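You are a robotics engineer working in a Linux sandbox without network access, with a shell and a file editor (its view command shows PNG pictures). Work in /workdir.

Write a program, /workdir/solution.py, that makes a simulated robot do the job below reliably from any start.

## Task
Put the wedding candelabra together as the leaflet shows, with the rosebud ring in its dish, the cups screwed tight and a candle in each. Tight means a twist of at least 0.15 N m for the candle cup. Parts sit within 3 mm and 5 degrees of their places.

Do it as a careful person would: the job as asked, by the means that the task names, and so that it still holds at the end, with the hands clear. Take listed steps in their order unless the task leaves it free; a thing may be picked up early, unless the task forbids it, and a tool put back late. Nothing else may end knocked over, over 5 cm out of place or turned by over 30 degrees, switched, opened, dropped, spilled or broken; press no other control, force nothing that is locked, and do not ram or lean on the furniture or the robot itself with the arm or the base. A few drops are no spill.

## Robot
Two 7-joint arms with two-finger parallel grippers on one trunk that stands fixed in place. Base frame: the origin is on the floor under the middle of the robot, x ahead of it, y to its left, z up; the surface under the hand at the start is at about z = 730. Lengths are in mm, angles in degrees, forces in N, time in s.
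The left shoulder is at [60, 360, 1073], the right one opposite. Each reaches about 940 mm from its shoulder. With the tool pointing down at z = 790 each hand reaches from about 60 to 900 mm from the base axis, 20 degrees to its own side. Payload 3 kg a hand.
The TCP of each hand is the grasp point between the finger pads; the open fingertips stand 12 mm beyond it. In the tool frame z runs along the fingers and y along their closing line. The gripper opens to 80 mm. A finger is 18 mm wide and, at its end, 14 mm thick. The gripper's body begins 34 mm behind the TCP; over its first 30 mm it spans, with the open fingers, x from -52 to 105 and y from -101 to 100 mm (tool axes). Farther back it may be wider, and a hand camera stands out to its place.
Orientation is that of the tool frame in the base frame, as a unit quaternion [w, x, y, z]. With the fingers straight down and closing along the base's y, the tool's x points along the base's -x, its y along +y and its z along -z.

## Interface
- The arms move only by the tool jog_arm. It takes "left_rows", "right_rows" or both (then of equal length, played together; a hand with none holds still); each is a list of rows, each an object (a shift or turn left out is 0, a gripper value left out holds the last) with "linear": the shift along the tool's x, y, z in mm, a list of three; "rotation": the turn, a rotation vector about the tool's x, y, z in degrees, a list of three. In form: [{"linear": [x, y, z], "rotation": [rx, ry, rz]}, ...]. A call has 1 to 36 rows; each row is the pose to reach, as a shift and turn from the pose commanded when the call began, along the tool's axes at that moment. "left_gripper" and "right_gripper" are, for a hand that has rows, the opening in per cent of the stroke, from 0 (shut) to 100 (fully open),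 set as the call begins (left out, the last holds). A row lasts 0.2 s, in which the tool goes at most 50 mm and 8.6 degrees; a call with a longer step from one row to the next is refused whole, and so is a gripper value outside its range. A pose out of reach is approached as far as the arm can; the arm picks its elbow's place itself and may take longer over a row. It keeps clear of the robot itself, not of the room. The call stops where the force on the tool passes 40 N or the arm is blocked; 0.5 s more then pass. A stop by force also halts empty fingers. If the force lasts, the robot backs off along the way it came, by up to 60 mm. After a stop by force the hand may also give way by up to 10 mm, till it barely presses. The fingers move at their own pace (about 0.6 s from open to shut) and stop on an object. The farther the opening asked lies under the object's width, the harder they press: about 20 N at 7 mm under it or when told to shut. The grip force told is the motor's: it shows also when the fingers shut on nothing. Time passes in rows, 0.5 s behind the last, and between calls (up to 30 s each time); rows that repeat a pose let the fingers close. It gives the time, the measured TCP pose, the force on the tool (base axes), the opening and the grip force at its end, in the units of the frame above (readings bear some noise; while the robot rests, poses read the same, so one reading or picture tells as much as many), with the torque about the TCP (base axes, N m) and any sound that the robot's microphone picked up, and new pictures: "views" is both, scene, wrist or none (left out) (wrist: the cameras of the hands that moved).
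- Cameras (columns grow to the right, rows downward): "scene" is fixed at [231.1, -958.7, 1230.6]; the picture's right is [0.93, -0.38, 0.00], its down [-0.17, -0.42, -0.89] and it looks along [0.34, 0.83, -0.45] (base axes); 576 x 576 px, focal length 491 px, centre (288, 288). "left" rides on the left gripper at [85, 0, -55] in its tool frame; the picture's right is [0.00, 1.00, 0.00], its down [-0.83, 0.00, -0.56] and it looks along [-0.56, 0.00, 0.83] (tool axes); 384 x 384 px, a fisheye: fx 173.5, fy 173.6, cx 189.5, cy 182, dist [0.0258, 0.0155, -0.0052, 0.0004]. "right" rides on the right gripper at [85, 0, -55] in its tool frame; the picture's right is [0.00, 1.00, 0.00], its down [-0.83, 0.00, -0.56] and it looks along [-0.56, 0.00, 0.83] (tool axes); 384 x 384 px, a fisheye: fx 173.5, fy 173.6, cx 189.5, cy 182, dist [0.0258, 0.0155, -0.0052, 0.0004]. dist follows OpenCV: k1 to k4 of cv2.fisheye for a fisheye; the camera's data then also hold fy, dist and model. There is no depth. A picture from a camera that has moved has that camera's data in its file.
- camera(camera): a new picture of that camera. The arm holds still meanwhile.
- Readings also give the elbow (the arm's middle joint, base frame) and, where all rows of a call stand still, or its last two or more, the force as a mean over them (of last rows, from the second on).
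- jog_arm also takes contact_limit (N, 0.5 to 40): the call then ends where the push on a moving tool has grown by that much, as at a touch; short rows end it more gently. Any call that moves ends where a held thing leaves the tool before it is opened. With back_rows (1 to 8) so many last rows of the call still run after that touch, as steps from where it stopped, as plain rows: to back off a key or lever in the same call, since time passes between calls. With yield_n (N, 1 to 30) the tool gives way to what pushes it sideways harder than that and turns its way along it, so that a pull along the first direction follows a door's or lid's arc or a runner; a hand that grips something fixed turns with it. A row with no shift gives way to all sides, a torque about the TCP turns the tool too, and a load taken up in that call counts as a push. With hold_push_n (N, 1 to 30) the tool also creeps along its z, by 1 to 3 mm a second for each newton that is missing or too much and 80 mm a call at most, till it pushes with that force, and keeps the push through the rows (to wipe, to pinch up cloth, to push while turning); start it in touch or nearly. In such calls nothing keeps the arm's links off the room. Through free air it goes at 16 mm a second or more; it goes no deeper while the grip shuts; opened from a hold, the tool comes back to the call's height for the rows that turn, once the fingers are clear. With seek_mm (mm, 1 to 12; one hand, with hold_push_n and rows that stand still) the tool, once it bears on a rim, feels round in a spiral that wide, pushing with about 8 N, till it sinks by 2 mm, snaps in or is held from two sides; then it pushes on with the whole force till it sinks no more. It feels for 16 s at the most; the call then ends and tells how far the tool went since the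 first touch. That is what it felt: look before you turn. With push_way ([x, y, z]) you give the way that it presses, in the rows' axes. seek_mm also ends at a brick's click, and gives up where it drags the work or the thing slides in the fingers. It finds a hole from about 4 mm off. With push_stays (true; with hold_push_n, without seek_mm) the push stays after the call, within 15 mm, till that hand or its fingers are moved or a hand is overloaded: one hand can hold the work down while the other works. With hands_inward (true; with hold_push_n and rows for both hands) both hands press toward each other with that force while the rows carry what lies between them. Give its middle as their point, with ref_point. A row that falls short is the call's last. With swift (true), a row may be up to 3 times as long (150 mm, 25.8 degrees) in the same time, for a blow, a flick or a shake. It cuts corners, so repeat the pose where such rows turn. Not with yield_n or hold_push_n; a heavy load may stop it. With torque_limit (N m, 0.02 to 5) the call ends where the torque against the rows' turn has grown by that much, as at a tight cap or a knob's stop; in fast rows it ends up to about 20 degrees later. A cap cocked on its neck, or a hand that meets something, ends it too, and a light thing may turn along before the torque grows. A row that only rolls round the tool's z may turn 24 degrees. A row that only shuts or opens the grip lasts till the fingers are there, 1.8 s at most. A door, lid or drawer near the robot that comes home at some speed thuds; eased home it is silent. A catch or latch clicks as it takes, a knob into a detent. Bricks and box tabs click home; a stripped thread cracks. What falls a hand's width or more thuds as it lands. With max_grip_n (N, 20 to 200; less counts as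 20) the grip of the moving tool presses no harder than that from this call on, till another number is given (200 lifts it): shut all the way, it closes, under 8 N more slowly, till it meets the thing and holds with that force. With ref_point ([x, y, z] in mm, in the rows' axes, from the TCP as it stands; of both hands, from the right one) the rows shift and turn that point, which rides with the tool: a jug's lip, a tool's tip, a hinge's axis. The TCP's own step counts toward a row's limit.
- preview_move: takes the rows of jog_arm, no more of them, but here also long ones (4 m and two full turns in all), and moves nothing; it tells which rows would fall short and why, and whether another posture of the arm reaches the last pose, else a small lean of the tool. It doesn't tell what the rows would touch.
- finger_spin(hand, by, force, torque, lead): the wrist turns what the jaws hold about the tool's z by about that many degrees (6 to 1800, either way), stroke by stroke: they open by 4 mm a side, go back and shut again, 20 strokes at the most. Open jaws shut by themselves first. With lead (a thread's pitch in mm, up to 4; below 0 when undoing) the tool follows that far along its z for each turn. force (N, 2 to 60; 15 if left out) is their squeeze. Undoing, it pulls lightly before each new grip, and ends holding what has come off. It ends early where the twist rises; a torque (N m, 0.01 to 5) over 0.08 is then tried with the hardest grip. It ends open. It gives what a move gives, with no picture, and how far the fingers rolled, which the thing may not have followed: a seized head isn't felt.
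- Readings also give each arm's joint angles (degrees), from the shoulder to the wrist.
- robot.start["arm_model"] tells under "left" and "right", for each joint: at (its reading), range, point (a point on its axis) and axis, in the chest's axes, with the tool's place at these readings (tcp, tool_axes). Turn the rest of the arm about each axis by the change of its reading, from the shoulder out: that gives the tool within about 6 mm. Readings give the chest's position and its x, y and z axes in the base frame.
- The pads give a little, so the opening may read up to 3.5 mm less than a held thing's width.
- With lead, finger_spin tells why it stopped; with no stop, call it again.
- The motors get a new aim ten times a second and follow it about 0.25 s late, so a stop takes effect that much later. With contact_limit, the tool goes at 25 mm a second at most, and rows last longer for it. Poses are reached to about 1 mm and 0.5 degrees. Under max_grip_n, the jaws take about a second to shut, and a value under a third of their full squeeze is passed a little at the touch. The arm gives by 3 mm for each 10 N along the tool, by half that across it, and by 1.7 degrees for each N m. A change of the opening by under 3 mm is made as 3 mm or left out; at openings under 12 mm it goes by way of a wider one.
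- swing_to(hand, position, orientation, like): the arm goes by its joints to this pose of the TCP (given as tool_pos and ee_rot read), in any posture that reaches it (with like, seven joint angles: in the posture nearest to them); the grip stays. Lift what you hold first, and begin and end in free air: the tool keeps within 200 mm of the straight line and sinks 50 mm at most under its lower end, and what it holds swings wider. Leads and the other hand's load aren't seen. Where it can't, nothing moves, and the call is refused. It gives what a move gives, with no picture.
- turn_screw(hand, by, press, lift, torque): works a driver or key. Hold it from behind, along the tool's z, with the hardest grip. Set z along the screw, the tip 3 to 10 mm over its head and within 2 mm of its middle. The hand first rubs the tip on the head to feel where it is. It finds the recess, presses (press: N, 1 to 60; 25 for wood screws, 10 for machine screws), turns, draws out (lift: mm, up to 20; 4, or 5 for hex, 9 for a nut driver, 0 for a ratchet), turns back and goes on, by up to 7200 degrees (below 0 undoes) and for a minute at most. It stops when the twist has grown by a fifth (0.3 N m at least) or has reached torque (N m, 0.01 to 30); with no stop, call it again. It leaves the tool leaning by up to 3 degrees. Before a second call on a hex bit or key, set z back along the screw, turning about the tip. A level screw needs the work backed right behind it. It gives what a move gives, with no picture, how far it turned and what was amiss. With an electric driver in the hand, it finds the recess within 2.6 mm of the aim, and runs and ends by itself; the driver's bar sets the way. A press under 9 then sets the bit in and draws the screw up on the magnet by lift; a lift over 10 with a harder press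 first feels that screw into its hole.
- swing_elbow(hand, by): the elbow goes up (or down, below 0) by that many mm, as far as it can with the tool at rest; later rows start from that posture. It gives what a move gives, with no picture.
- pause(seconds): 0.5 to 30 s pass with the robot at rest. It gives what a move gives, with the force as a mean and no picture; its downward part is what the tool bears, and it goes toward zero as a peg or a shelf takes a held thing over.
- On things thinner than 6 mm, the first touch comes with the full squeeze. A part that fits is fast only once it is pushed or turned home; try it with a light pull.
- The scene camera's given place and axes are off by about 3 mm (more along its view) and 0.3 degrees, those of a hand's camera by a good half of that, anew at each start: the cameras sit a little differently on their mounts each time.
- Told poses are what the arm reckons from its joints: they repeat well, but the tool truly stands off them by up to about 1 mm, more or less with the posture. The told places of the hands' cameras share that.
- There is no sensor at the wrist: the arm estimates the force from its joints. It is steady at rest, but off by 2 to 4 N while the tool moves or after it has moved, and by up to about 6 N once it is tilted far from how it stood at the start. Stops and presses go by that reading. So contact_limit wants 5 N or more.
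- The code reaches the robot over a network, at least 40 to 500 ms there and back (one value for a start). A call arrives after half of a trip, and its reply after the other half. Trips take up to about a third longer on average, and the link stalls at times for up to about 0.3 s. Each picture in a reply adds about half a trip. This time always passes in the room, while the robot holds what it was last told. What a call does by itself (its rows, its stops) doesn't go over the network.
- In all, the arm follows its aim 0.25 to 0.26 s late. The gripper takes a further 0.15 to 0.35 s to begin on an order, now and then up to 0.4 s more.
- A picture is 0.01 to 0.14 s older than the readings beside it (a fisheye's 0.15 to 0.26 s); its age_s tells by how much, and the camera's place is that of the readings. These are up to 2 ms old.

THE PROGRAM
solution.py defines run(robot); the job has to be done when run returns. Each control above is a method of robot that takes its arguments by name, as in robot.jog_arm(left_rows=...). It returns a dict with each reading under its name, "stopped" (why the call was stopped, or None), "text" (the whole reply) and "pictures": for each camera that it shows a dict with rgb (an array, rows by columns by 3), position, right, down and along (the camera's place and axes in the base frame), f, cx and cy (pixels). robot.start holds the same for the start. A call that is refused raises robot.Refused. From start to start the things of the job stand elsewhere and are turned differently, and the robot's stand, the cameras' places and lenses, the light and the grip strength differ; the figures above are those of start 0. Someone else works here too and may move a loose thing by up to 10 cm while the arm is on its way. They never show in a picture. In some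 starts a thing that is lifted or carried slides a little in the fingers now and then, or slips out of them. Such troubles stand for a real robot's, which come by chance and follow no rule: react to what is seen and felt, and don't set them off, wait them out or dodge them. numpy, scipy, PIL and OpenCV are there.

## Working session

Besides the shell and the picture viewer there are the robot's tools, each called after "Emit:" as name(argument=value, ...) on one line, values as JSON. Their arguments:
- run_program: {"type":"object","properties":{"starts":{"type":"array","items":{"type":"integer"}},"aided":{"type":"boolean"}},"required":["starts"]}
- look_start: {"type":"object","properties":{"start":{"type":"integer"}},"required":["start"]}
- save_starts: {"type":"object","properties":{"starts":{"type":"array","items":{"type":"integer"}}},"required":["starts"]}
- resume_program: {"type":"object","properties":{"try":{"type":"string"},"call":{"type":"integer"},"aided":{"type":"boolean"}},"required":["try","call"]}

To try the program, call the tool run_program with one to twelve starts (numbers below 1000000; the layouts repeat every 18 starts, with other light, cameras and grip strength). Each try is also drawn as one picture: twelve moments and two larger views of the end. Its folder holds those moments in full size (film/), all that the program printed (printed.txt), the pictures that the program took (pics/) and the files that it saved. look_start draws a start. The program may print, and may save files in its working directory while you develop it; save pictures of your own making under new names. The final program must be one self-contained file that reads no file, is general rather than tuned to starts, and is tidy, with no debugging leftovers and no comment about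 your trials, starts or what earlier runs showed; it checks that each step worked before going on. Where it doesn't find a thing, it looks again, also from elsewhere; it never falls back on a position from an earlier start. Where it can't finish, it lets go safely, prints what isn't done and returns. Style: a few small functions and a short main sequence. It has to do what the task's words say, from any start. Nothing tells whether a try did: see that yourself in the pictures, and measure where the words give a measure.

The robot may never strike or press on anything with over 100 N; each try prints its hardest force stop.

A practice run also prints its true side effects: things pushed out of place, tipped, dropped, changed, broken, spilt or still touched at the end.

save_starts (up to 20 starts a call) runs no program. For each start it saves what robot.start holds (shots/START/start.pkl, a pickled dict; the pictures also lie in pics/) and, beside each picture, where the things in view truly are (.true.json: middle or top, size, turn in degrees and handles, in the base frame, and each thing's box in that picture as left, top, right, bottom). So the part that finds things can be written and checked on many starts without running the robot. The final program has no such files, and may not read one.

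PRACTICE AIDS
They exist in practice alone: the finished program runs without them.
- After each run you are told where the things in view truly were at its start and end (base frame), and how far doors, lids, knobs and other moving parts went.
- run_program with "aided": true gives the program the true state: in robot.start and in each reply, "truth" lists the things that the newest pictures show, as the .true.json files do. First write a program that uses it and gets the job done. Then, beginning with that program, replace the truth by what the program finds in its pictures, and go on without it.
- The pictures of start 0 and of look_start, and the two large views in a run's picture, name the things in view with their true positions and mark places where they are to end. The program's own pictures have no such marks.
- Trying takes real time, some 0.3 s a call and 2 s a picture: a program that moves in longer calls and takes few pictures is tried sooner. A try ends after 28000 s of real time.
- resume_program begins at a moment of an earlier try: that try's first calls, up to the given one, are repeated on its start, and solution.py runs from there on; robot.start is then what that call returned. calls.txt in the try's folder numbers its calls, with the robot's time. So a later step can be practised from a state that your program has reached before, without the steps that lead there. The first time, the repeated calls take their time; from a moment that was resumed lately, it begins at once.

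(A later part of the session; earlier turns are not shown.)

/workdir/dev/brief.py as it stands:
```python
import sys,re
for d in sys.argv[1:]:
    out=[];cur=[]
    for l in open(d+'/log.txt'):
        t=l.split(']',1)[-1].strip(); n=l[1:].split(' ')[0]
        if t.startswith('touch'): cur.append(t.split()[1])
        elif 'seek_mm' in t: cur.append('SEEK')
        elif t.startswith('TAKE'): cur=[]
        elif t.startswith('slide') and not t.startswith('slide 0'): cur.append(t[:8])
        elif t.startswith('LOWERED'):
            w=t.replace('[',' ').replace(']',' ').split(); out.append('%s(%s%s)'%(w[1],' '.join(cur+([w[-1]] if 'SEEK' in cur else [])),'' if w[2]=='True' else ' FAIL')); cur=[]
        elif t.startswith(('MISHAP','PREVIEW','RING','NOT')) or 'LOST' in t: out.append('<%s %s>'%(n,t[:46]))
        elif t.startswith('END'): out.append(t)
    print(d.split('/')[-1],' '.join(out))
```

Emit:
run_program(starts=[25,26,29,32,33,34,35], aided=true)

```text
start 25: the program ran to its end; ended at 1389 s after 702 calls; force stops 0; side effects: none; picture: runs/027_start25/film.png
truly, at the start (base frame, mm): candelabra foot middle [492.0, -20.0, 789.0], turned 169.0 degrees; flower dish middle [544.0, 290.0, 738.0], turned 45.0 degrees; rosebud ring middle [709.0, 237.0, 742.0], turned -141.0 degrees; column sleeve middle [691.0, 88.0, 757.0], turned 57.0 degrees; candelabra arm bar middle [577.0, -369.0, 745.0], turned -14.0 degrees; drip pan middle [691.0, -37.0, 736.0], turned -180.0 degrees; taper candle middle [768.0, -117.0, 793.0], turned -97.0 degrees; drip pan middle [405.0, -188.0, 736.0], turned 26.0 degrees; taper candle middle [760.0, -182.0, 793.0], turned -97.0 degrees; drip pan middle [545.0, -169.0, 736.0], turned -66.0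 degrees; taper candle middle [753.0, -246.0, 793.0], turned -97.0 degrees; candle cup middle [746.0, -315.0, 744.0], turned -111.0 degrees; candle cup middle [571.0, -279.0, 744.0], turned -129.0 degrees; candle cup middle [661.0, -135.0, 744.0], turned 50.0 degrees; candle rack middle [760.0, -182.0, 747.0], turned -97.0 degrees; canopy pole middle [655.0, 440.0, 813.0], turned -90.0 degrees
truly, at the end (base frame, mm): candelabra foot middle [392.0, -34.0, 789.0], turned 164.0 degrees; flower dish middle [392.0, -34.0, 770.0], turned 59.0 degrees; rosebud ring middle [392.0, -35.0, 777.0], turned 163.0 degrees; column sleeve middle [392.0, -34.0, 792.0], turned 10.0 degrees; candelabra arm bar middle [392.0, -34.0, 834.0], turned 74.0 degrees; drip pan middle [370.0, -109.0, 847.0], turned 137.0 degrees; taper candle middle [413.0, 41.0, 913.0], turned 134.0 degrees; drip pan middle [413.0, 41.0, 847.0], turned -162.0 degrees; taper candle middle [371.0, -108.0, 913.0], turned -90.0 degrees; drip pan middle [392.0, -34.0, 847.0], turned -67.0 degrees; taper candle middle [392.0, -34.0, 913.0], turned -90.0 degrees; candle cup middle [413.0, 41.0, 861.0], turned 111.0 degrees; candle cup middle [392.0, -34.0, 861.0], turned -40.0 degrees; candle cup middle [371.0, -109.0, 861.0], turned -29.0 degrees; tealight holder middle [420.0, -650.0, 741.0], turned -90.0 degrees; purple potted plant middle [560.0, 580.0, 766.0], turned -90.0 degrees
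Setback: the candle didn't go onto its seat.
Setback: the candle isn't where it was.
The candelabra is put together.

start 26: the program ran to its end; ended at 1169 s after 555 calls; force stops 0; side effects: none; picture: runs/027_start26/film.png
truly, at the start (base frame, mm): candelabra foot middle [751.0, -32.0, 789.0], turned -171.0 degrees; flower dish middle [656.0, 124.0, 738.0], turned 95.0 degrees; rosebud ring middle [775.0, 250.0, 742.0], turned 2.0 degrees; column sleeve middle [551.0, 270.0, 757.0], turned 99.0 degrees; candelabra arm bar middle [751.0, -459.0, 745.0], turned -59.0 degrees; drip pan middle [539.0, -34.0, 736.0], turned -154.0 degrees; taper candle middle [755.0, -159.0, 793.0], turned -86.0 degrees; drip pan middle [599.0, -263.0, 736.0], turned -162.0 degrees; taper candle middle [759.0, -224.0, 793.0], turned -86.0 degrees; drip pan middle [448.0, -251.0, 736.0], turned -160.0 degrees; taper candle middle [763.0, -289.0, 793.0], turned -86.0 degrees; candle cup middle [675.0, -152.0, 744.0], turned -116.0 degrees; candle cup middle [557.0, -192.0, 744.0], turned 70.0 degrees; candle cup middle [561.0, -405.0, 744.0], turned -103.0 degrees; candle rack middle [759.0, -224.0, 747.0], turned -86.0 degrees; yellow potted plant middle [610.0, 374.0, 766.0], turned -90.0 degrees
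truly, at the end (base frame, mm): candelabra foot middle [404.0, 103.0, 789.0], turned -77.0 degrees; flower dish middle [405.0, 103.0, 770.0], turned 165.0 degrees; rosebud ring middle [405.0, 105.0, 777.0], turned 105.0 degrees; column sleeve middle [405.0, 104.0, 792.0], turned 64.0 degrees; candelabra arm bar middle [404.0, 103.0, 834.0], turned -77.0 degrees; drip pan middle [405.0, 103.0, 847.0], turned -151.0 degrees; taper candle middle [387.0, 180.0, 913.0], turned -48.0 degrees; drip pan middle [422.0, 28.0, 847.0], turned -151.0 degrees; taper candle middle [421.0, 27.0, 913.0], turned -47.0 degrees; drip pan middle [387.0, 179.0, 847.0], turned -103.0 degrees; taper candle middle [404.0, 103.0, 913.0], turned -47.0 degrees; candle cup middle [387.0, 180.0, 861.0], turned 12.0 degrees; candle cup middle [404.0, 103.0, 861.0], turned -14.0 degrees; candle cup middle [422.0, 27.0, 861.0], turned -48.0 degrees; tealight holder middle [470.0, -700.0, 741.0], turned -90.0 degrees; purple potted plant middle [610.0, 530.0, 766.0], turned -90.0 degrees
The candelabra is put together.

start 29: the program ran to its end; ended at 1177 s after 543 calls; force stops 0; side effects: none; picture: runs/027_start29/film.png
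truly, at the start (base frame, mm): candelabra foot middle [527.0, -103.0, 789.0], turned 179.0 degrees; flower dish middle [584.0, 126.0, 738.0], turned 109.0 degrees; rosebud ring middle [714.0, 125.0, 742.0], turned 1.0 degrees; column sleeve middle [660.0, 316.0, 757.0], turned 77.0 degrees; candelabra arm bar middle [706.0, -499.0, 745.0], turned -10.0 degrees; drip pan middle [466.0, 85.0, 736.0], turned -174.0 degrees; taper candle middle [692.0, -215.0, 793.0], turned -82.0 degrees; drip pan middle [746.0, -102.0, 736.0], turned -98.0 degrees; taper candle middle [701.0, -280.0, 793.0], turned -82.0 degrees; drip pan middle [373.0, -314.0, 736.0], turned 19.0 degrees; taper candle middle [711.0, -344.0, 793.0], turned -82.0 degrees; candle cup middle [652.0, -63.0, 744.0], turned 17.0 degrees; candle cup middle [570.0, -268.0, 744.0], turned 123.0 degrees; candle cup middle [680.0, 3.0, 744.0], turned 74.0 degrees; candle rack middle [701.0, -280.0, 747.0], turned -82.0 degrees; yellow potted plant middle [560.0, 374.0, 766.0], turned -90.0 degrees
truly, at the end (base frame, mm): candelabra foot middle [411.0, -106.0, 789.0], turned 179.0 degrees; flower dish middle [410.0, -105.0, 770.0], turned -177.0 degrees; rosebud ring middle [411.0, -107.0, 777.0], turned 20.0 degrees; column sleeve middle [410.0, -106.0, 792.0], turned 36.0 degrees; candelabra arm bar middle [411.0, -106.0, 834.0], turned 89.0 degrees; drip pan middle [411.0, -106.0, 847.0], turned 155.0 degrees; taper candle middle [409.0, -183.0, 913.0], turned -91.0 degrees; drip pan middle [412.0, -28.0, 847.0], turned -33.0 degrees; taper candle middle [410.0, -105.0, 913.0], turned -92.0 degrees; drip pan middle [409.0, -183.0, 847.0], turned 37.0 degrees; taper candle middle [413.0, -28.0, 913.0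], turned -61.0 degrees; candle cup middle [411.0, -106.0, 861.0], turned -30.0 degrees; candle cup middle [412.0, -28.0, 861.0], turned 93.0 degrees; candle cup middle [409.0, -184.0, 861.0], turned -34.0 degrees; tealight holder middle [420.0, -700.0, 741.0], turned -90.0 degrees; walnut block middle [535.0, -742.0, 745.0], turned -90.0 degrees
The candelabra is put together.

start 32: the program ran to its end; ended at 1485 s after 701 calls; force stops 0; side effects: none; picture: runs/027_start32/film.png
truly, at the start (base frame, mm): candelabra foot middle [826.0, 78.0, 789.0], turned -171.0 degrees; flower dish middle [665.0, 98.0, 738.0], turned 16.0 degrees; rosebud ring middle [731.0, 334.0, 742.0], turned -11.0 degrees; column sleeve middle [601.0, 377.0, 757.0], turned -147.0 degrees; candelabra arm bar middle [580.0, -218.0, 745.0], turned 0.0 degrees; drip pan middle [622.0, 252.0, 736.0], turned -112.0 degrees; taper candle middle [766.0, -83.0, 793.0], turned -83.0 degrees; drip pan middle [493.0, -69.0, 736.0], turned 98.0 degrees; taper candle middle [773.0, -147.0, 793.0], turned -83.0 degrees; drip pan middle [592.0, -283.0, 736.0], turned -148.0 degrees; taper candle middle [781.0, -212.0, 793.0], turned -83.0 degrees; candle cup middle [669.0, -281.0, 744.0], turned -83.0 degrees; candle cup middle [560.0, 133.0, 744.0], turned -43.0 degrees; candle cup middle [528.0, 67.0, 744.0], turned -146.0 degrees; yellow potted plant middle [660.0, 474.0, 766.0], turned -90.0 degrees; canopy pole middle [755.0, 490.0, 813.0], turned -90.0 degrees
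truly, at the end (base frame, mm): candelabra foot middle [618.0, -136.0, 789.0], turned -166.0 degrees; flower dish middle [618.0, -135.0, 770.0], turned 179.0 degrees; rosebud ring middle [617.0, -135.0, 777.0], turned -55.0 degrees; column sleeve middle [617.0, -136.0, 792.0], turned 142.0 degrees; candelabra arm bar middle [618.0, -135.0, 834.0], turned 14.0 degrees; drip pan middle [693.0, -116.0, 847.0], turned 146.0 degrees; taper candle middle [693.0, -116.0, 913.0], turned -16.0 degrees; drip pan middle [542.0, -154.0, 847.0], turned 14.0 degrees; taper candle middle [542.0, -155.0, 913.0], turned 134.0 degrees; drip pan middle [617.0, -135.0, 847.0], turned -162.0 degrees; taper candle middle [618.0, -136.0, 913.0], turned -91.0 degrees; candle cup middle [693.0, -116.0, 861.0], turned 38.0 degrees; candle cup middle [618.0, -136.0, 861.0], turned 76.0 degrees; candle cup middle [542.0, -154.0, 861.0], turned -168.0 degrees; tealight holder middle [520.0, -600.0, 741.0], turned -90.0 degrees; walnut block middle [635.0, -642.0, 745.0], turned -90.0 degrees
Setback: the sleeve isn't where it was.
Setback: the pan didn't come up: stopped in row 6 (left hand): the held thing left the tool; the commanded pose is now the measured one.
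Setback: the cup didn't go onto its seat.
The candelabra is put together.

start 33: the program ran to its end; ended at 1287 s after 568 calls; force stops 0; side effects: none; picture: runs/027_start33/film.png
truly, at the start (base frame, mm): candelabra foot middle [670.0, 2.0, 789.0], turned -1.0 degrees; flower dish middle [522.0, 236.0, 738.0], turned -138.0 degrees; rosebud ring middle [682.0, 220.0, 742.0], turned 49.0 degrees; column sleeve middle [789.0, 332.0, 757.0], turned -74.0 degrees; candelabra arm bar middle [720.0, -424.0, 745.0], turned 83.0 degrees; drip pan middle [812.0, 99.0, 736.0], turned -57.0 degrees; taper candle middle [764.0, -118.0, 793.0], turned -121.0 degrees; drip pan middle [591.0, -341.0, 736.0], turned -67.0 degrees; taper candle middle [731.0, -174.0, 793.0], turned -121.0 degrees; drip pan middle [882.0, -340.0, 736.0], turned 135.0 degrees; taper candle middle [698.0, -230.0, 793.0], turned -121.0 degrees; candle cup middle [500.0, -173.0, 744.0], turned 132.0 degrees; candle cup middle [445.0, 0.0, 744.0], turned -91.0 degrees; candle cup middle [805.0, -349.0, 744.0], turned 35.0 degrees; yellow potted plant middle [610.0, 424.0, 766.0], turned -90.0 degrees; candle rack middle [731.0, -174.0, 747.0], turned -121.0 degrees
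truly, at the end (base frame, mm): candelabra foot middle [619.0, 61.0, 789.0], turned 17.0 degrees; flower dish middle [619.0, 61.0, 770.0], turned -164.0 degrees; rosebud ring middle [619.0, 61.0, 777.0], turned 13.0 degrees; column sleeve middle [620.0, 61.0, 792.0], turned -131.0 degrees; candelabra arm bar middle [619.0, 61.0, 834.0], turned 108.0 degrees; drip pan middle [595.0, 135.0, 847.0], turned -119.0 degrees; taper candle middle [596.0, 135.0, 913.0], turned -102.0 degrees; drip pan middle [619.0, 61.0, 847.0], turned -6.0 degrees; taper candle middle [643.0, -13.0, 913.0], turned -117.0 degrees; drip pan middle [643.0, -13.0, 847.0], turned 83.0 degrees; taper candle middle [619.0, 61.0, 913.0], turned -87.0 degrees; candle cup middle [643.0, -13.0, 861.0], turned -69.0 degrees; candle cup middle [619.0, 61.0, 861.0], turned 166.0 degrees; candle cup middle [596.0, 135.0, 861.0], turned 132.0 degrees; tealight holder middle [470.0, -650.0, 741.0], turned -90.0 degrees; purple potted plant middle [610.0, 580.0, 766.0], turned -90.0 degrees
The candelabra is put together.

start 34: the program ran to its end; ended at 1285 s after 597 calls; force stops 0; side effects: none; picture: runs/027_start34/film.png
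truly, at the start (base frame, mm): candelabra foot middle [691.0, -3.0, 789.0], turned -92.0 degrees; flower dish middle [540.0, 58.0, 738.0], turned -109.0 degrees; rosebud ring middle [824.0, 137.0, 742.0], turned -71.0 degrees; column sleeve middle [756.0, 237.0, 757.0], turned -69.0 degrees; candelabra arm bar middle [772.0, -330.0, 745.0], turned 84.0 degrees; drip pan middle [692.0, -169.0, 736.0], turned -78.0 degrees; taper candle middle [848.0, -191.0, 793.0], turned -85.0 degrees; drip pan middle [685.0, -248.0, 736.0], turned -22.0 degrees; taper candle middle [853.0, -256.0, 793.0], turned -85.0 degrees; drip pan middle [531.0, -77.0, 736.0], turned 19.0 degrees; taper candle middle [858.0, -321.0, 793.0], turned -85.0 degrees; candle cup middle [813.0, -107.0, 744.0], turned -68.0 degrees; candle cup middle [617.0, -342.0, 744.0], turned -36.0 degrees; candle cup middle [601.0, -270.0, 744.0], turned 30.0 degrees; canopy pole middle [755.0, 340.0, 813.0], turned -90.0 degrees; yellow potted plant middle [660.0, 324.0, 766.0], turned -90.0 degrees
truly, at the end (base frame, mm): candelabra foot middle [455.0, 194.0, 789.0], turned -77.0 degrees; flower dish middle [455.0, 194.0, 770.0], turned 50.0 degrees; rosebud ring middle [454.0, 194.0, 777.0], turned 20.0 degrees; column sleeve middle [454.0, 194.0, 792.0], turned -49.0 degrees; candelabra arm bar middle [454.0, 194.0, 834.0], turned 103.0 degrees; drip pan middle [471.0, 118.0, 847.0], turned -66.0 degrees; taper candle middle [471.0, 117.0, 913.0], turned 118.0 degrees; drip pan middle [454.0, 194.0, 847.0], turned 18.0 degrees; taper candle middle [437.0, 270.0, 913.0], turned -93.0 degrees; drip pan middle [437.0, 270.0, 847.0], turned 74.0 degrees; taper candle middle [454.0, 195.0, 913.0],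 turned -78.0 degrees; candle cup middle [455.0, 194.0, 861.0], turned -54.0 degrees; candle cup middle [471.0, 118.0, 861.0], turned -58.0 degrees; candle cup middle [437.0, 270.0, 861.0], turned 35.0 degrees; tealight holder middle [520.0, -750.0, 741.0], turned -90.0 degrees
Setback: the cup isn't where it was.
The candelabra is put together.

start 35: the program ran to its end; ended at 1136 s after 557 calls; force stops 0; side effects: none; picture: runs/027_start35/film.png
truly, at the start (base frame, mm): candelabra foot middle [665.0, 85.0, 789.0], turned -93.0 degrees; flower dish middle [437.0, 200.0, 738.0], turned -38.0 degrees; rosebud ring middle [421.0, 364.0, 742.0], turned -158.0 degrees; column sleeve middle [640.0, 288.0, 757.0], turned -164.0 degrees; candelabra arm bar middle [863.0, -239.0, 745.0], turned -66.0 degrees; drip pan middle [590.0, -160.0, 736.0], turned -95.0 degrees; taper candle middle [710.0, -40.0, 793.0], turned -87.0 degrees; drip pan middle [458.0, 42.0, 736.0], turned 27.0 degrees; taper candle middle [713.0, -105.0, 793.0], turned -87.0 degrees; drip pan middle [504.0, -66.0, 736.0], turned 64.0 degrees; taper candle middle [716.0, -170.0, 793.0], turned -87.0 degrees; candle cup middle [588.0, -93.0, 744.0], turned -66.0 degrees; candle cup middle [708.0, -341.0, 744.0], turned 121.0 degrees; candle cup middle [575.0, -226.0, 744.0], turned 168.0 degrees; candle rack middle [713.0, -105.0, 747.0], turned -87.0 degrees; leaflet middle [869.0, 105.0, 863.0], turned -92.0 degrees
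truly, at the end (base frame, mm): candelabra foot middle [617.0, 148.0, 789.0], turned -152.0 degrees; flower dish middle [617.0, 148.0, 770.0], turned -103.0 degrees; rosebud ring middle [615.0, 148.0, 777.0], turned 116.0 degrees; column sleeve middle [617.0, 148.0, 792.0], turned 178.0 degrees; candelabra arm bar middle [617.0, 148.0, 834.0], turned -62.0 degrees; drip pan middle [581.0, 217.0, 847.0], turned -52.0 degrees; taper candle middle [581.0, 217.0, 913.0], turned -121.0 degrees; drip pan middle [654.0, 80.0, 847.0], turned 27.0 degrees; taper candle middle [654.0, 79.0, 913.0], turned -77.0 degrees; drip pan middle [617.0, 148.0, 847.0], turned 54.0 degrees; taper candle middle [617.0, 148.0, 913.0], turned -77.0 degrees; candle cup middle [580.0, 217.0, 861.0], turned 11.0 degrees; candle cup middle [617.0, 148.0, 861.0], turned -137.0 degrees; candle cup middle [654.0, 80.0, 861.0], turned -119.0 degrees; tealight holder middle [420.0, -600.0, 741.0], turned -90.0 degrees; pink potted plant middle [560.0, 552.0, 766.0], turned -90.0 degrees
The candelabra is put together.
```

```bash
cd /workdir && ls && wc -l src/* && cat build.sh && python3 dev/brief.py runs/027_*
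```

```text
__pycache__
build.sh
dev
layouts.py
pics
runs
shots
solution.py
src
start0
tmp
   94 src/a_core.py
   91 src/b_shapes.py
  249 src/c_view.py
  164 src/d_arm.py
  151 src/e_table.py
  171 src/f_plan.py
  373 src/g_job.py
 1293 total
#!/bin/bash
cd /workdir; cat src/[a-g]_*.py > solution.py
[ "$1" = dev ] && cat dev/log.py >> solution.py
python3 -m py_compile solution.py && wc -l solution.py
027_start25 dish(0.6) ring(0.4) <130 RING [-1.8  1. ] [-2.  0.]> <143 RING [-1.5  0.2] [-2.  0.]> <156 RING [-0.8  1.2] [-2.  0.]> <169 RING [-0.2 -1. ] [-1. -1.]> sleeve(0.4) bar(5.4 SEEK 0.1) pan(7.7 -0.2) pan(5.3 -2.7) pan(5.5 -2.5) cup(3.8 1.5) cup(1.8 -0.1) cup(1.9 -0.2) candle(0.1) candle(-0.0) candle(21.6 SEEK 19.6 FAIL) candle(19.8 SEEK 17.4 FAIL) <590 MISHAP the candle didn't go onto its seat> <602 MISHAP the candle isn't where it was> candle(3.5 SEEK 2.5) END cpu 53
027_start26 dish(53.1 SEEK -0.5) ring(27.1 SEEK 7.8) <133 RING [0. 1.] [-1.  2.]> sleeve(0.3) bar(0.8) pan(8.5 7.7 SEEK -0.5) pan(5.6 -2.4) pan(6.3 -1.8) cup(2.2 -0.0) cup(3.1 1.0) cup(2.3 0.4) candle(-0.1) candle(0.2) candle(-0.2) END cpu 37
027_start29 dish(-0.6) ring(-0.7) <136 RING [ 1.  -0.2] [ 1. -1.]> sleeve(0.1) bar(13.5 SEEK 0.2) pan(8.8 0.9) pan(4.5 -3.4) pan(5.9 -1.8) cup(3.4 1.3) cup(2.8 0.8) cup(5.0 2.7) candle(-0.3) candle(-1.1) candle(-0.8) END cpu 26
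027_start32 dish(0.8) ring(-0.3) <141 RING [0.  1.2] [0. 0.]> <157 RING [0.5 0. ] [0. 0.]> <165 MISHAP the sleeve isn't where it was> sleeve(0.5) bar(0.1) pan(8.4 0.6) pan(5.9 -1.6) <317 MISHAP the pan didn't come up: stopped in row > pan(5.5 -2.2) cup(3.4 1.2) cup(2.0 0.0) cup(7.7 8.6 SEEK 7.4 FAIL) cup(7.0 8.4 SEEK 7.4 FAIL) <543 MISHAP the cup didn't go onto its seat> cup(4.0 1.8) candle(-0.4) candle(-0.7) candle(-0.3) END cpu 41
027_start33 dish(1.2) ring(20.1 SEEK 6.3) <136 RING [-0.8  1.2] [-1.  0.]> <153 RING [0.2 0.8] [-1.  0.]> sleeve(-0.1) bar(10.6 SEEK -0.1) pan(8.6 0.8) pan(6.1 -2.0) <309 PREVIEW left hand would fall short: row 3, 4, > pan(5.9 4.4 SEEK -1.9) cup(2.2 0.0) cup(2.6 0.4) cup(3.7 1.4) candle(-0.5) candle(-0.9) candle(-1.1) END cpu 28
027_start34 dish(53.4 SEEK -0.6) ring(-0.6) <131 RING [2.  1.5] [1. 1.]> <144 RING [1.5 1.2] [1. 1.]> <159 RING [0.2 0.8] [0. 0.]> sleeve(-0.0) bar(-0.1) pan(8.0 -0.0) pan(6.2 -1.9) pan(5.9 -2.1) cup(2.4 0.2) cup(3.8 1.4) <446 MISHAP the cup isn't where it was> cup(2.9 0.9) candle(-0.2) candle(-0.7) candle(-0.5) END cpu 30
027_start35 dish(53.3 SEEK 0.1) ring(-0.3) <132 RING [-0.2  0.2] [-1.  0.]> sleeve(0.3) bar(18.8 SEEK 0.5) pan(8.2 0.6) pan(5.8 5.9 SEEK -2.1) pan(6.0 -1.6) cup(2.9 2.9 SEEK 0.9) cup(1.8 -0.3) cup(3.1 0.9) candle(0.1) candle(-0.0) candle(-0.5) END cpu 26
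```

```bash
cd /workdir && cat src/a_core.py src/b_shapes.py src/c_view.py
```

```text
"""Puts the wedding candelabra together, as its leaflet shows.

The hand cameras find the parts by their outlines and map what stands around them. Each part is
taken with a grip that suits both the place where it lies and its seat, is set on by touch, and is
looked at before the next one. Lengths are in mm, angles in degrees, poses are 4 x 4 matrices.
"""
import copy
import itertools
from dataclasses import dataclass, replace
from functools import cached_property, partial

import cv2
import numpy as np
from numpy.linalg import inv, norm
from scipy import ndimage
from scipy.spatial.transform import Rotation

TABLE = 730.0
X, Y, Z = np.eye(3)


class Mishap(Exception):
    """A step didn't work; it may be tried again."""


# ---------------------------------------------------------------- geometry

def unit(v):
    return v / (norm(v, axis=-1, keepdims=True) + 1e-12)


def shift(*offset):
    pose = np.eye(4)
    pose[:3, 3] = np.hstack(offset)
    return pose


def turn(rotation_vector):
    pose = np.eye(4)
    pose[:3, :3] = Rotation.from_rotvec(rotation_vector, degrees=True).as_matrix()
    return pose


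def rotation_of(pose):
    return Rotation.from_matrix(pose[:3, :3]).as_rotvec(degrees=True)


def down(yaw=0.0, pitch=0.0):
    """The fingers point down; a pitch above 0 lifts the camera's side of the hand."""
    return turn(yaw * Z) @ turn((180 + pitch) * Y)


def raised(pose, by):
    return shift(by * Z) @ pose


def carried(pose, points):
    return points @ pose[:3, :3].T + pose[:3, 3]


def bearing(v):
    return np.degrees(np.arctan2(v[1], v[0]))


def angle(a, b):
    return np.degrees(np.arccos(np.clip(unit(a) @ unit(b), -1, 1)))


def wrapped(degrees, period=360):
    return (degrees + period / 2) % period - period / 2


def apart(a, b):
    """The level distance between two poses."""
    return norm(a[:2, 3] - b[:2, 3])


def circle(radius, height, count):
    angles = np.linspace(0, 2 * np.pi, count, endpoint=False)
    return np.c_[radius * np.cos(angles), radius * np.sin(angles), np.full(count, height)]


def level_shifts(reach, step):
    ticks = np.arange(-reach, reach + step / 2, step)
    return np.array(list(itertools.product(ticks, ticks, [0])))


def between(start, end, step=40.0):
    """Poses a row apart from start to end, which are given as (x, y, z, yaw, the tilt as a rotation vector)."""
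    count = int(max(norm((end - start)[:3]) / step, norm((end - start)[3:]) / 7.5)) + 1
    codes, poses = np.linspace(start, end, count + 1)[1:], np.tile(np.eye(4), (count, 1, 1))
    yaws, flip, tilts = (Rotation.from_rotvec(v, degrees=True) for v in (codes[:, 3:4] * Z, 180 * Y, codes[:, 4:]))
    poses[:, :3, :3], poses[:, :3, 3] = (yaws * flip * tilts).as_matrix(), codes[:, :3]
    return list(poses)

# ---------------------------------------------------------------- the parts, as unions of convex pieces

def lathe(*runs, x=0.0):
    """A turned shape about the z axis; each run of (radius, height) pairs is one convex piece."""
    return [np.vstack([circle(radius, height, 32) for radius, height in run]) + x * X for run in runs]


def block(xs, ys, zs, gap=10.0):
    """Points on the faces of a box."""
    ticks = [np.linspace(low, high, int((high - low) / gap) + 2) for low, high in (xs, ys, zs)]
    points = np.array(list(itertools.product(*ticks)))
    return points[((points == points.min(0)) | (points == points.max(0))).any(1)]


def bar_shape():
    pieces = lathe([(12.5, 0), (12.5, 22)])
    for side in (-1, 1):
        pieces += lathe([(10, 0), (10, 20)], [(12.5, 20), (12.5, 22)], [(3, 22), (3, 30)], x=side * ARM)
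        bends = [3.6 * BALL + [side * x, 0, z] for x, z in ((12, 12), (24, 17), (46, 7), (56, 5), (68, 9))]
        pieces += [np.vstack(pair) for pair in zip(bends, bends[1:])]
    return pieces


ARM = 78.0
BALL = unit(block((-1, 1), (-1, 1), (-1, 1), 1.5))
SHAPES = {
    "foot": lathe([(60, 0), (62.5, 3), (62.5, 5.5), (55, 11), (30, 20)], [(22, 20), (22, 32)], [(6.3, 32), (6.3, 87)],
                  [(5.5, 87), (5.5, 110)], [(3, 110), (3, 119)]),
    "dish": lathe([(47.5, 0), (53.8, 14), (53.5, 16)]),
    "ring": lathe([(36, 0), (42.8, 6), (42.5, 13), (37.5, 23)]),
    "sleeve": lathe([(12.7, 0), (12.7, 7)], [(9, 7), (12.2, 17), (13.4, 27), (12.2, 37), (9, 47)],
                    [(12.7, 47), (12.7, 54)]),
    "bar": bar_shape(),
    "pan": lathe([(12, 0), (24.6, 4.5), (25, 10.5), (23, 12)]),
    "cup": lathe([(8.7, 0), (8.7, 8)], [(9, 8), (13.2, 14), (14, 20), (14.1, 36)]),
    "candle": lathe([(10.3, 0), (10.3, 92), (4, 106)]),
    "rack": [block((-95, 95), (-30, 30), (0, 34), 30)],
}
UPRIGHT = np.eye(4)
RESTS = {kind: [UPRIGHT] for kind in SHAPES} | {
    "sleeve": [UPRIGHT, shift(0, 0, 14) @ turn(90 * Y)],
    "cup": [UPRIGHT, shift(0, 0, 14.3) @ turn(90 * Y), shift(0, 0, 8.2) @ turn(70 * Y), shift(0, 0, 36) @ turn(180 * Y)],
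    "candle": [shift(0, 0, 10.5) @ turn(90 * Y), UPRIGHT],
}
SEATS = {"dish": 32, "ring": 35, "sleeve": 35, "bar": 89, "pan": 111, "cup": 116.5, "candle": 128}
STUD = 119     # how high the three studs end
SLACK = {"dish": 25, "sleeve": 25, "bar": 18, "candle": 17}     # a part that stays higher over its seat is on a rim
STEPS = [(kind, 0) for kind in ("dish", "ring", "sleeve", "bar")] + [
    (kind, offset) for kind in ("pan", "cup", "candle") for offset in (0, -ARM, ARM)]
COUNTS = {kind: 3 if kind in ("pan", "cup", "candle") else 1 for kind in SHAPES}
HOLLOW = ("dish", "ring", "pan")
COLOURS = {"brass": ("foot", "dish", "sleeve", "bar", "pan", "cup"), "flowers": ("ring",), "wood": ("rack",),
           "wax": ("candle",)}


def fingers(opening):
    """Both fingers in the tool frame."""
    tip, root = block((-9, 9), (0, 14), (-4, 12), 7), block((-10, 10), (6, 26), (-34, -22))
    finger = [tip, np.vstack([tip[tip[:, 2] < -3], root])]
    return [(piece + opening / 2 * Y) * [1, side, 1] for piece in finger for side in (-1, 1)]


def pads(opening):
    return [(block((-8.5, 8.5), (0.7, 8.7), (-4.5, 12), 20) + opening / 2 * Y) * [1, side, 1] for side in (-1, 1)]


CAMERA, WRIST = np.array([85.0, 0, -55]), np.array([0.0, 0, -207])
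HAND = np.vstack([block((-20, 20), (-100, 100), (-100, -34)), block((-52, -30), (-16, 16), (-75, -44)),
                  block((75, 107), (-15, 15), (-80, -50)), block((25, 85), (-12, 12), (-100, -80)),
                  block((-25, 25), (30, 90), (-150, -110)),
                  *lathe([(46 if z > -150 else 55, z) for z in range(-260, -100, 15)])])


@dataclass(eq=False)
class Thing:
    kind: str
    pose: np.ndarray
    score: float = 0.0

    def pieces(self):
        return [carried(self.pose, piece) for piece in SHAPES[self.kind]]

    def middle(self):
        return carried(self.pose, MIDDLES[self.kind])


MIDDLES = {kind: np.vstack(pieces)[:, 2].max() * (0.15 if kind == "foot" else 0.5) * Z
           for kind, pieces in SHAPES.items()}
SPANS = {kind: np.ptp(np.vstack(pieces), axis=0) for kind, pieces in SHAPES.items()}


# ---------------------------------------------------------------- pictures

class View:
    """A hand camera's picture, with its colours taken relative to the table's grey."""

    def __init__(self, picture, lens_error, tool, opening):
        self.lens, self.tool, self.opening = picture, tool, opening
        self.centre = np.array([picture["cx"], picture["cy"]]) - 0.5
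        self.axes = np.array([picture["right"], picture["down"], picture["along"]])
        self.eye = picture["position"] + tool[:3, :3] @ lens_error
        rgb = picture["rgb"].astype(np.float32) + 1
        some = rgb[30:230:3, 60:330:3].reshape(-1, 3)
        tint = np.abs(np.log(some / some.mean(1, keepdims=True))).max(1)
        self.rgb = rgb / np.median(some[tint < max(0.16, np.percentile(tint, 20))], 0)
        self.chroma = np.ptp(self.rgb, axis=2)
        rows, columns = np.indices(self.chroma.shape)
        across, below = columns - picture["cx"], rows - picture["cy"]
        self.in_frame = (np.hypot(across, below) < 200) & (below < 112 - 0.0011 * across ** 2)
        self.in_frame[:3] = self.in_frame[:, :3] = self.in_frame[:, -3:] = False
        self.open = self.in_frame & ~self.cover([carried(tool, piece) for piece in fingers(opening)])

    def bent(self, theta):
        return theta * np.polyval([*self.lens["dist"][::-1], 1], theta ** 2)

    def pixels(self, points):
        seen, lens = (points - self.eye) @ self.axes.T, self.lens
        radius = np.hypot(seen[..., 0], seen[..., 1]) + 1e-9
        scale = self.bent(np.arctan2(radius, seen[..., 2])) / radius
        return seen[..., :2] * scale[..., None] * [lens["f"], lens["fy"]] + self.centre

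    def spot(self, mask, height):
        """Where the ray through the middle of a mask meets this height."""
        moments, lens, thetas = cv2.moments(mask.view(np.uint8)), self.lens, np.linspace(0, 1.5, 100)
        flat = np.array([moments["m10"], moments["m01"]]) / max(moments["m00"], 1) - self.centre
        theta = np.interp(norm(flat) / lens["f"], self.bent(thetas), thetas)
        ray = np.r_[np.sin(theta) * unit(flat), np.cos(theta)] @ self.axes
        return self.eye + ray * (height - self.eye[2]) / min(ray[2], -0.05)

    def sample(self, image, points):
        """The image's values where these points show; 0 outside the picture."""
        where = self.pixels(points)
        return ndimage.map_coordinates(image, [where[..., 1], where[..., 0]], order=1, output=np.float32)

    def cover(self, pieces):
        """The pixels that these convex pieces cover."""
        mask = np.zeros(self.chroma.shape, np.uint8)
        for piece in pieces:
            cv2.fillConvexPoly(mask, cv2.convexHull(np.int32(16 * self.pixels(piece))), 1, shift=4)
        return mask.view(bool)

    def past(self, thing, margin=4):
        """This view without the thing's place in it."""
        view = copy.copy(self)
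        view.open = self.open & ~ndimage.binary_dilation(self.cover(thing.pieces()), iterations=margin)
        return view

    def coloured(self, colour):
        red, green, blue = np.moveaxis(cv2.GaussianBlur(self.rgb, (0, 0), 0.7), 2, 0)
        light = (red + green + blue) / 3 + 0.1
        warmth, redness = (red - blue) / light, (red - green) / np.maximum(red - blue, 0.01)
        mask = {"brass": (warmth > 0.36) & (redness < 0.4) & (redness > 0.1) | (warmth > 0.15) & (light > 1.8),
                "warm": warmth > 0.3,
                "wood": (warmth > 0.3) & (redness > 0.41) & (redness < 0.58),
                "wax": (warmth > 0.09) & (warmth < 0.34) & (light > 0.6),
                "flowers": (light < 0.95) & (self.chroma > 0.13 * light) & (warmth > -0.05) & (warmth < 0.5)
                & ((redness < 0.1) | (redness > 0.62))}[colour]
        return ndimage.binary_closing(mask, iterations=3 if colour == "flowers" else 1) & self.open

    @cached_property
    def bare(self):
        """Where the picture shows nothing but a table top."""
        tone = np.log(cv2.GaussianBlur(self.rgb, (0, 0), 1.0) + 0.1)
        slope = np.hypot(cv2.Sobel(tone, -1, 1, 0), cv2.Sobel(tone, -1, 0, 1)).max(2) / 8
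        plain = ndimage.binary_opening((slope < 0.028) & self.open)
        labels, count = ndimage.label(plain & (np.ptp(tone, axis=2) < 0.16))
        grey_top = labels == 1 + np.argmax(np.bincount(labels.ravel(), minlength=count + 2)[1:])
        blue_top = plain & (tone[..., 2] - tone[..., 0] > 0.3)
        return ndimage.binary_dilation(grey_top | blue_top, iterations=2)


def outline(view, pieces):
    """Points along the silhouette of convex pieces, about a pixel apart, and their outward normals."""
    along = unit(pieces[0].mean(0) - view.eye)
    across = unit(np.cross(along, view.axes[1] + 0.1))
    basis = view.lens["f"] * np.array([across, np.cross(along, across)]).T
    points, normals, walls = [], [], []
    for piece in pieces:
        rays = piece - view.eye
        flat = rays @ basis / np.maximum(rays @ along, 1)[:, None]
        ring = cv2.convexHull(np.float32(flat), returnPoints=False)[:, 0]
        ring = np.r_[ring, ring[0]]
        corners, sides = rays[ring[:-1]], np.diff(rays[ring], axis=0)
        walls.append(unit(np.cross(sides, corners)))
        lengths = np.r_[0, np.cumsum(norm(np.diff(flat[ring], axis=0), axis=1))]
        at = np.interp(np.arange(0.5, lengths[-1], 1.2), lengths, np.arange(len(lengths)))
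        points.append(corners[at.astype(int)] + (at % 1)[:, None] * sides[at.astype(int)])
        normals.append(walls[-1][at.astype(int)])
    points, normals = np.vstack(points), np.vstack(normals)
    outermost = np.all([((points + 0.3 * normals) @ wall.T).max(1) > 0 for wall in walls], axis=0)
    return points[outermost] + view.eye, normals[outermost]


def edges(view, image, points, normals, reach):
    """For each outline point: how many pixels farther out the image drops, whether that drop is clear,
    and whether the picture can't tell, because the point is hidden or lies before another thing."""
    steps = np.arange(-reach - 2, reach + 2.1, 0.5)
    pixel = norm(points - view.eye, axis=1) / view.lens["f"]
    profiles = view.sample(image, points[:, None] + (pixel[:, None] * steps)[..., None] * normals[:, None])
    drops = -ndimage.gaussian_filter1d(profiles, 1.0, order=1, mode="nearest")
    rows = np.arange(len(points))
    best = 4 + np.argmax((drops * np.exp(-0.5 * (steps / reach) ** 2))[:, 4:-4], 1)
    before, peak, after = (drops[rows, best + k] for k in (-1, 0, 1))
    offsets = steps[best] + 0.5 * np.clip((before - after) / np.minimum(2 * (before - 2 * peak + after), -1e-6), -1, 1)
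    inside, outside = profiles[rows, best - 4], profiles[rows, best + 4]
    shown = view.sample(view.open if image is view.chroma else view.in_frame, points) > 0.9
    clear = shown & (inside - outside > 0.07) & (outside < 0.5 * inside)
    return offsets, pixel, clear, ~shown | ~clear & (outside > 0.12)


def match(views, pieces, frame, doubt, images=None, reaches=(6, 4, 3, 2, 2)):
    """Moves the pieces till their outline lies on the pictures' edges; gives that motion and a score up to 1.

    doubt tells how far they may be off: three shifts and three turns, in the axes of frame."""
    local, moved, doubt = [carried(inv(frame), piece) for piece in pieces], frame, np.array(doubt, float)
    total = np.zeros(7)
    for reach in reaches:
        found = []
        for view, image in zip(views, images or [view.chroma for view in views]):
            points, normals = outline(view, [carried(moved, piece) for piece in local])
            offsets, pixel, clear, hidden = edges(view, image, points, normals, reach)
            slopes = np.c_[normals @ moved[:3, :3], np.radians(np.cross(points - moved[:3, 3], normals)) @ moved[:3, :3]]
            found.append((np.c_[slopes * doubt / pixel[:, None], np.full(len(pixel), 0.3)], offsets, clear, hidden))
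        slopes, offsets, clear, hidden = map(np.concatenate, zip(*found))
        step = np.zeros(7)
        for spread in (0.5, 0.3, 0.2, 0.2):
            weights = clear / (1 + ((offsets - slopes @ step) / (spread * reach)) ** 2)
            step = np.linalg.solve(slopes.T @ (slopes * weights[:, None]) + np.eye(7), slopes.T @ (weights * offsets) - total)
        total[:6] += step[:6]
        moved = moved @ shift(step[:3] * doubt[:3]) @ turn(step[3:6] * doubt[3:])
    hits = clear & (np.abs(offsets - slopes[:, :6] @ step[:6]) < 1.0)
    return moved @ inv(frame), hits.sum() / (len(hits) - 0.6 * hidden.sum() + 1)


def lens_error(views):
    """How far the camera sits from its told place, from where the dark finger pads show."""
    shifts = []
    for view in views:
        dark = np.maximum(0, 0.8 - view.rgb.mean(2))
        pieces = [carried(view.tool, pad) for pad in pads(view.opening)]
        motion, _ = match([view], pieces, view.tool, (2, 2, 2, 0, 0, 0), [dark], (4, 3, 2, 2))
        shifts.append((inv(view.tool) @ motion @ view.tool)[:3, 3])
    return -np.median(shifts, 0)


def refined(thing, views, doubt=(8, 8, 0.3, 0, 0, 15)):
    motion, score = match(views, thing.pieces(), shift(thing.middle()), doubt)
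    return Thing(thing.kind, motion @ thing.pose, score)


def guesses(view, blob, kinds):
    """The things lying on the table that would look most like this blob."""
    _, _, wide, high = cv2.boundingRect(blob.view(np.uint8))
    size = np.hypot(wide, high) * norm(view.spot(blob, TABLE + 15) - view.eye) / view.lens["f"]
    found = []
    for kind in kinds:
        if not 0.5 < size / norm(SPANS[kind]) < 1.5:
            continue
        for rest in RESTS[kind]:
            yaws = range(0, 180, 10) if kind in ("bar", "rack") else [0] if abs(rest[2, 2]) > 0.5 else range(0, 360, 30)
            options = []
            for yaw in yaws:
                thing = Thing(kind, shift(TABLE * Z) @ turn(yaw * Z) @ rest)
                place = view.spot(blob, thing.middle()[2])
                thing.pose = shift(place - thing.middle()) @ thing.pose
                thing.pose = shift(place - view.spot(view.cover(thing.pieces()) & view.open, place[2])) @ thing.pose
                cover = view.cover(thing.pieces()) & view.open
                thing.score = np.count_nonzero(cover & blob) / np.count_nonzero(cover | blob)
                options.append(thing)
            found += sorted(options, key=lambda t: -t.score)[:3]
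    return sorted([t for t in found if t.score > 0.4], key=lambda t: -t.score)[:6]


def witnesses(views, point):
    """The views that show a point best."""
    showing = [view for view in views if view.sample(view.open, point[None])[0] > 0.9]
    return sorted(showing, key=lambda view: norm(view.eye - point))[:4]


def blobs(views, kinds, reach=260.0):
    """The patches that have the colour of one of these kinds and lie on the grey table, the nearest first."""
    found = []
    for view, colour in itertools.product(views, COLOURS):
        suspects = [kind for kind in COLOURS[colour] if kind in kinds]
        if not suspects:
            continue
        labels, _ = ndimage.label(view.coloured(colour), np.ones((3, 3)))
        bluish = view.rgb[..., 2] > 1.3 * view.rgb[..., 0]
        for label in np.flatnonzero(np.bincount(labels.ravel())[1:] > 30) + 1:
            blob = ndimage.binary_fill_holes(labels == label)
            spot = view.spot(blob, TABLE + 15)
            around = ndimage.binary_dilation(blob, iterations=6) & ~blob
            if norm((spot - view.eye)[:2]) < reach and bluish[around].mean() < 0.1:
                found.append((norm(spot - view.eye), view, blob, suspects))
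    return [entry[1:] for entry in sorted(found, key=lambda entry: entry[0])]


def detect(views, kinds, known):
    """Things of these kinds that lie on the table and aren't known yet, the surest first."""
    found = []
    for view, blob, suspects in blobs(views, kinds):
        settled = known + [t for t in found if t.score > 0.8]
        rest = blob & ~ndimage.binary_dilation(view.cover([p for t in settled for p in t.pieces()]), iterations=3)
        if np.count_nonzero(rest) < max(30, 0.08 * np.count_nonzero(blob)):
            continue
        fits = [refined(t, witnesses(views, t.middle()) or [view]) for t in guesses(view, rest, suspects)]
        found += sorted(fits, key=lambda t: t.score)[-1:]
    return sorted([t for t in found if t.score > (0.65 if t.kind == "rack" else 0.55)], key=lambda t: -t.score)


def share(thing, view, mask):
    """Which share of the thing's place in the picture the mask covers."""
    place = view.cover(thing.pieces()) & view.open
    return np.count_nonzero(mask & place) / (np.count_nonzero(place) + 1)


def gap(a, b):
    """How far two guesses at the same thing lie apart."""
    return np.abs(np.vstack(a.pieces()) - np.vstack(b.pieces())).max()


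def search_stand(view, base, with_bar):
    """The rough motion that brings the foot's rim, and the ends of the bar, to where the view shows brass."""
    brass = cv2.GaussianBlur(np.float32(view.coloured("brass")), (0, 0), 1.5)
    spots = base[:3, 3] + level_shifts(120, 4)
    rim, beyond = (view.sample(brass, spots[:, None] + circle(radius, 6, 24)).mean(1) for radius in (57, 69))
    found = shift(spots[np.argmax(rim - beyond)] - base[:3, 3]) @ base
    ways = [found @ turn(yaw * Z) for yaw in (range(-90, 90, 3) if with_bar else [0])]
    arms = np.array([[side * x, 0, 100] for side in (-1, 1) for x in (62, ARM)])
    return max(ways, key=lambda way: view.sample(brass, carried(way, arms)).sum()) @ inv(base)


def ring_offset(view, base):
    """How far the ring lies off the column, from where its eight pink buds show."""
    red, green, blue = np.moveaxis(cv2.GaussianBlur(view.rgb, (0, 0), 1.0), 2, 0)
    pink = np.clip((red + blue - 2 * green) / ((red + green + blue) / 3 + 0.1), 0, 0.6) * (blue > 0.75 * green)
    pink, offsets = cv2.GaussianBlur(pink, (0, 0), 2.5), level_shifts(7, 0.25)
    buds = [carried(base @ turn(yaw * Z), circle(32.5, 54.8, 8)) for yaw in range(0, 45, 3)]
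    return offsets[np.argmax(np.max([view.sample(pink, offsets[:, None] + way).mean(1) for way in buds], axis=0))]
```

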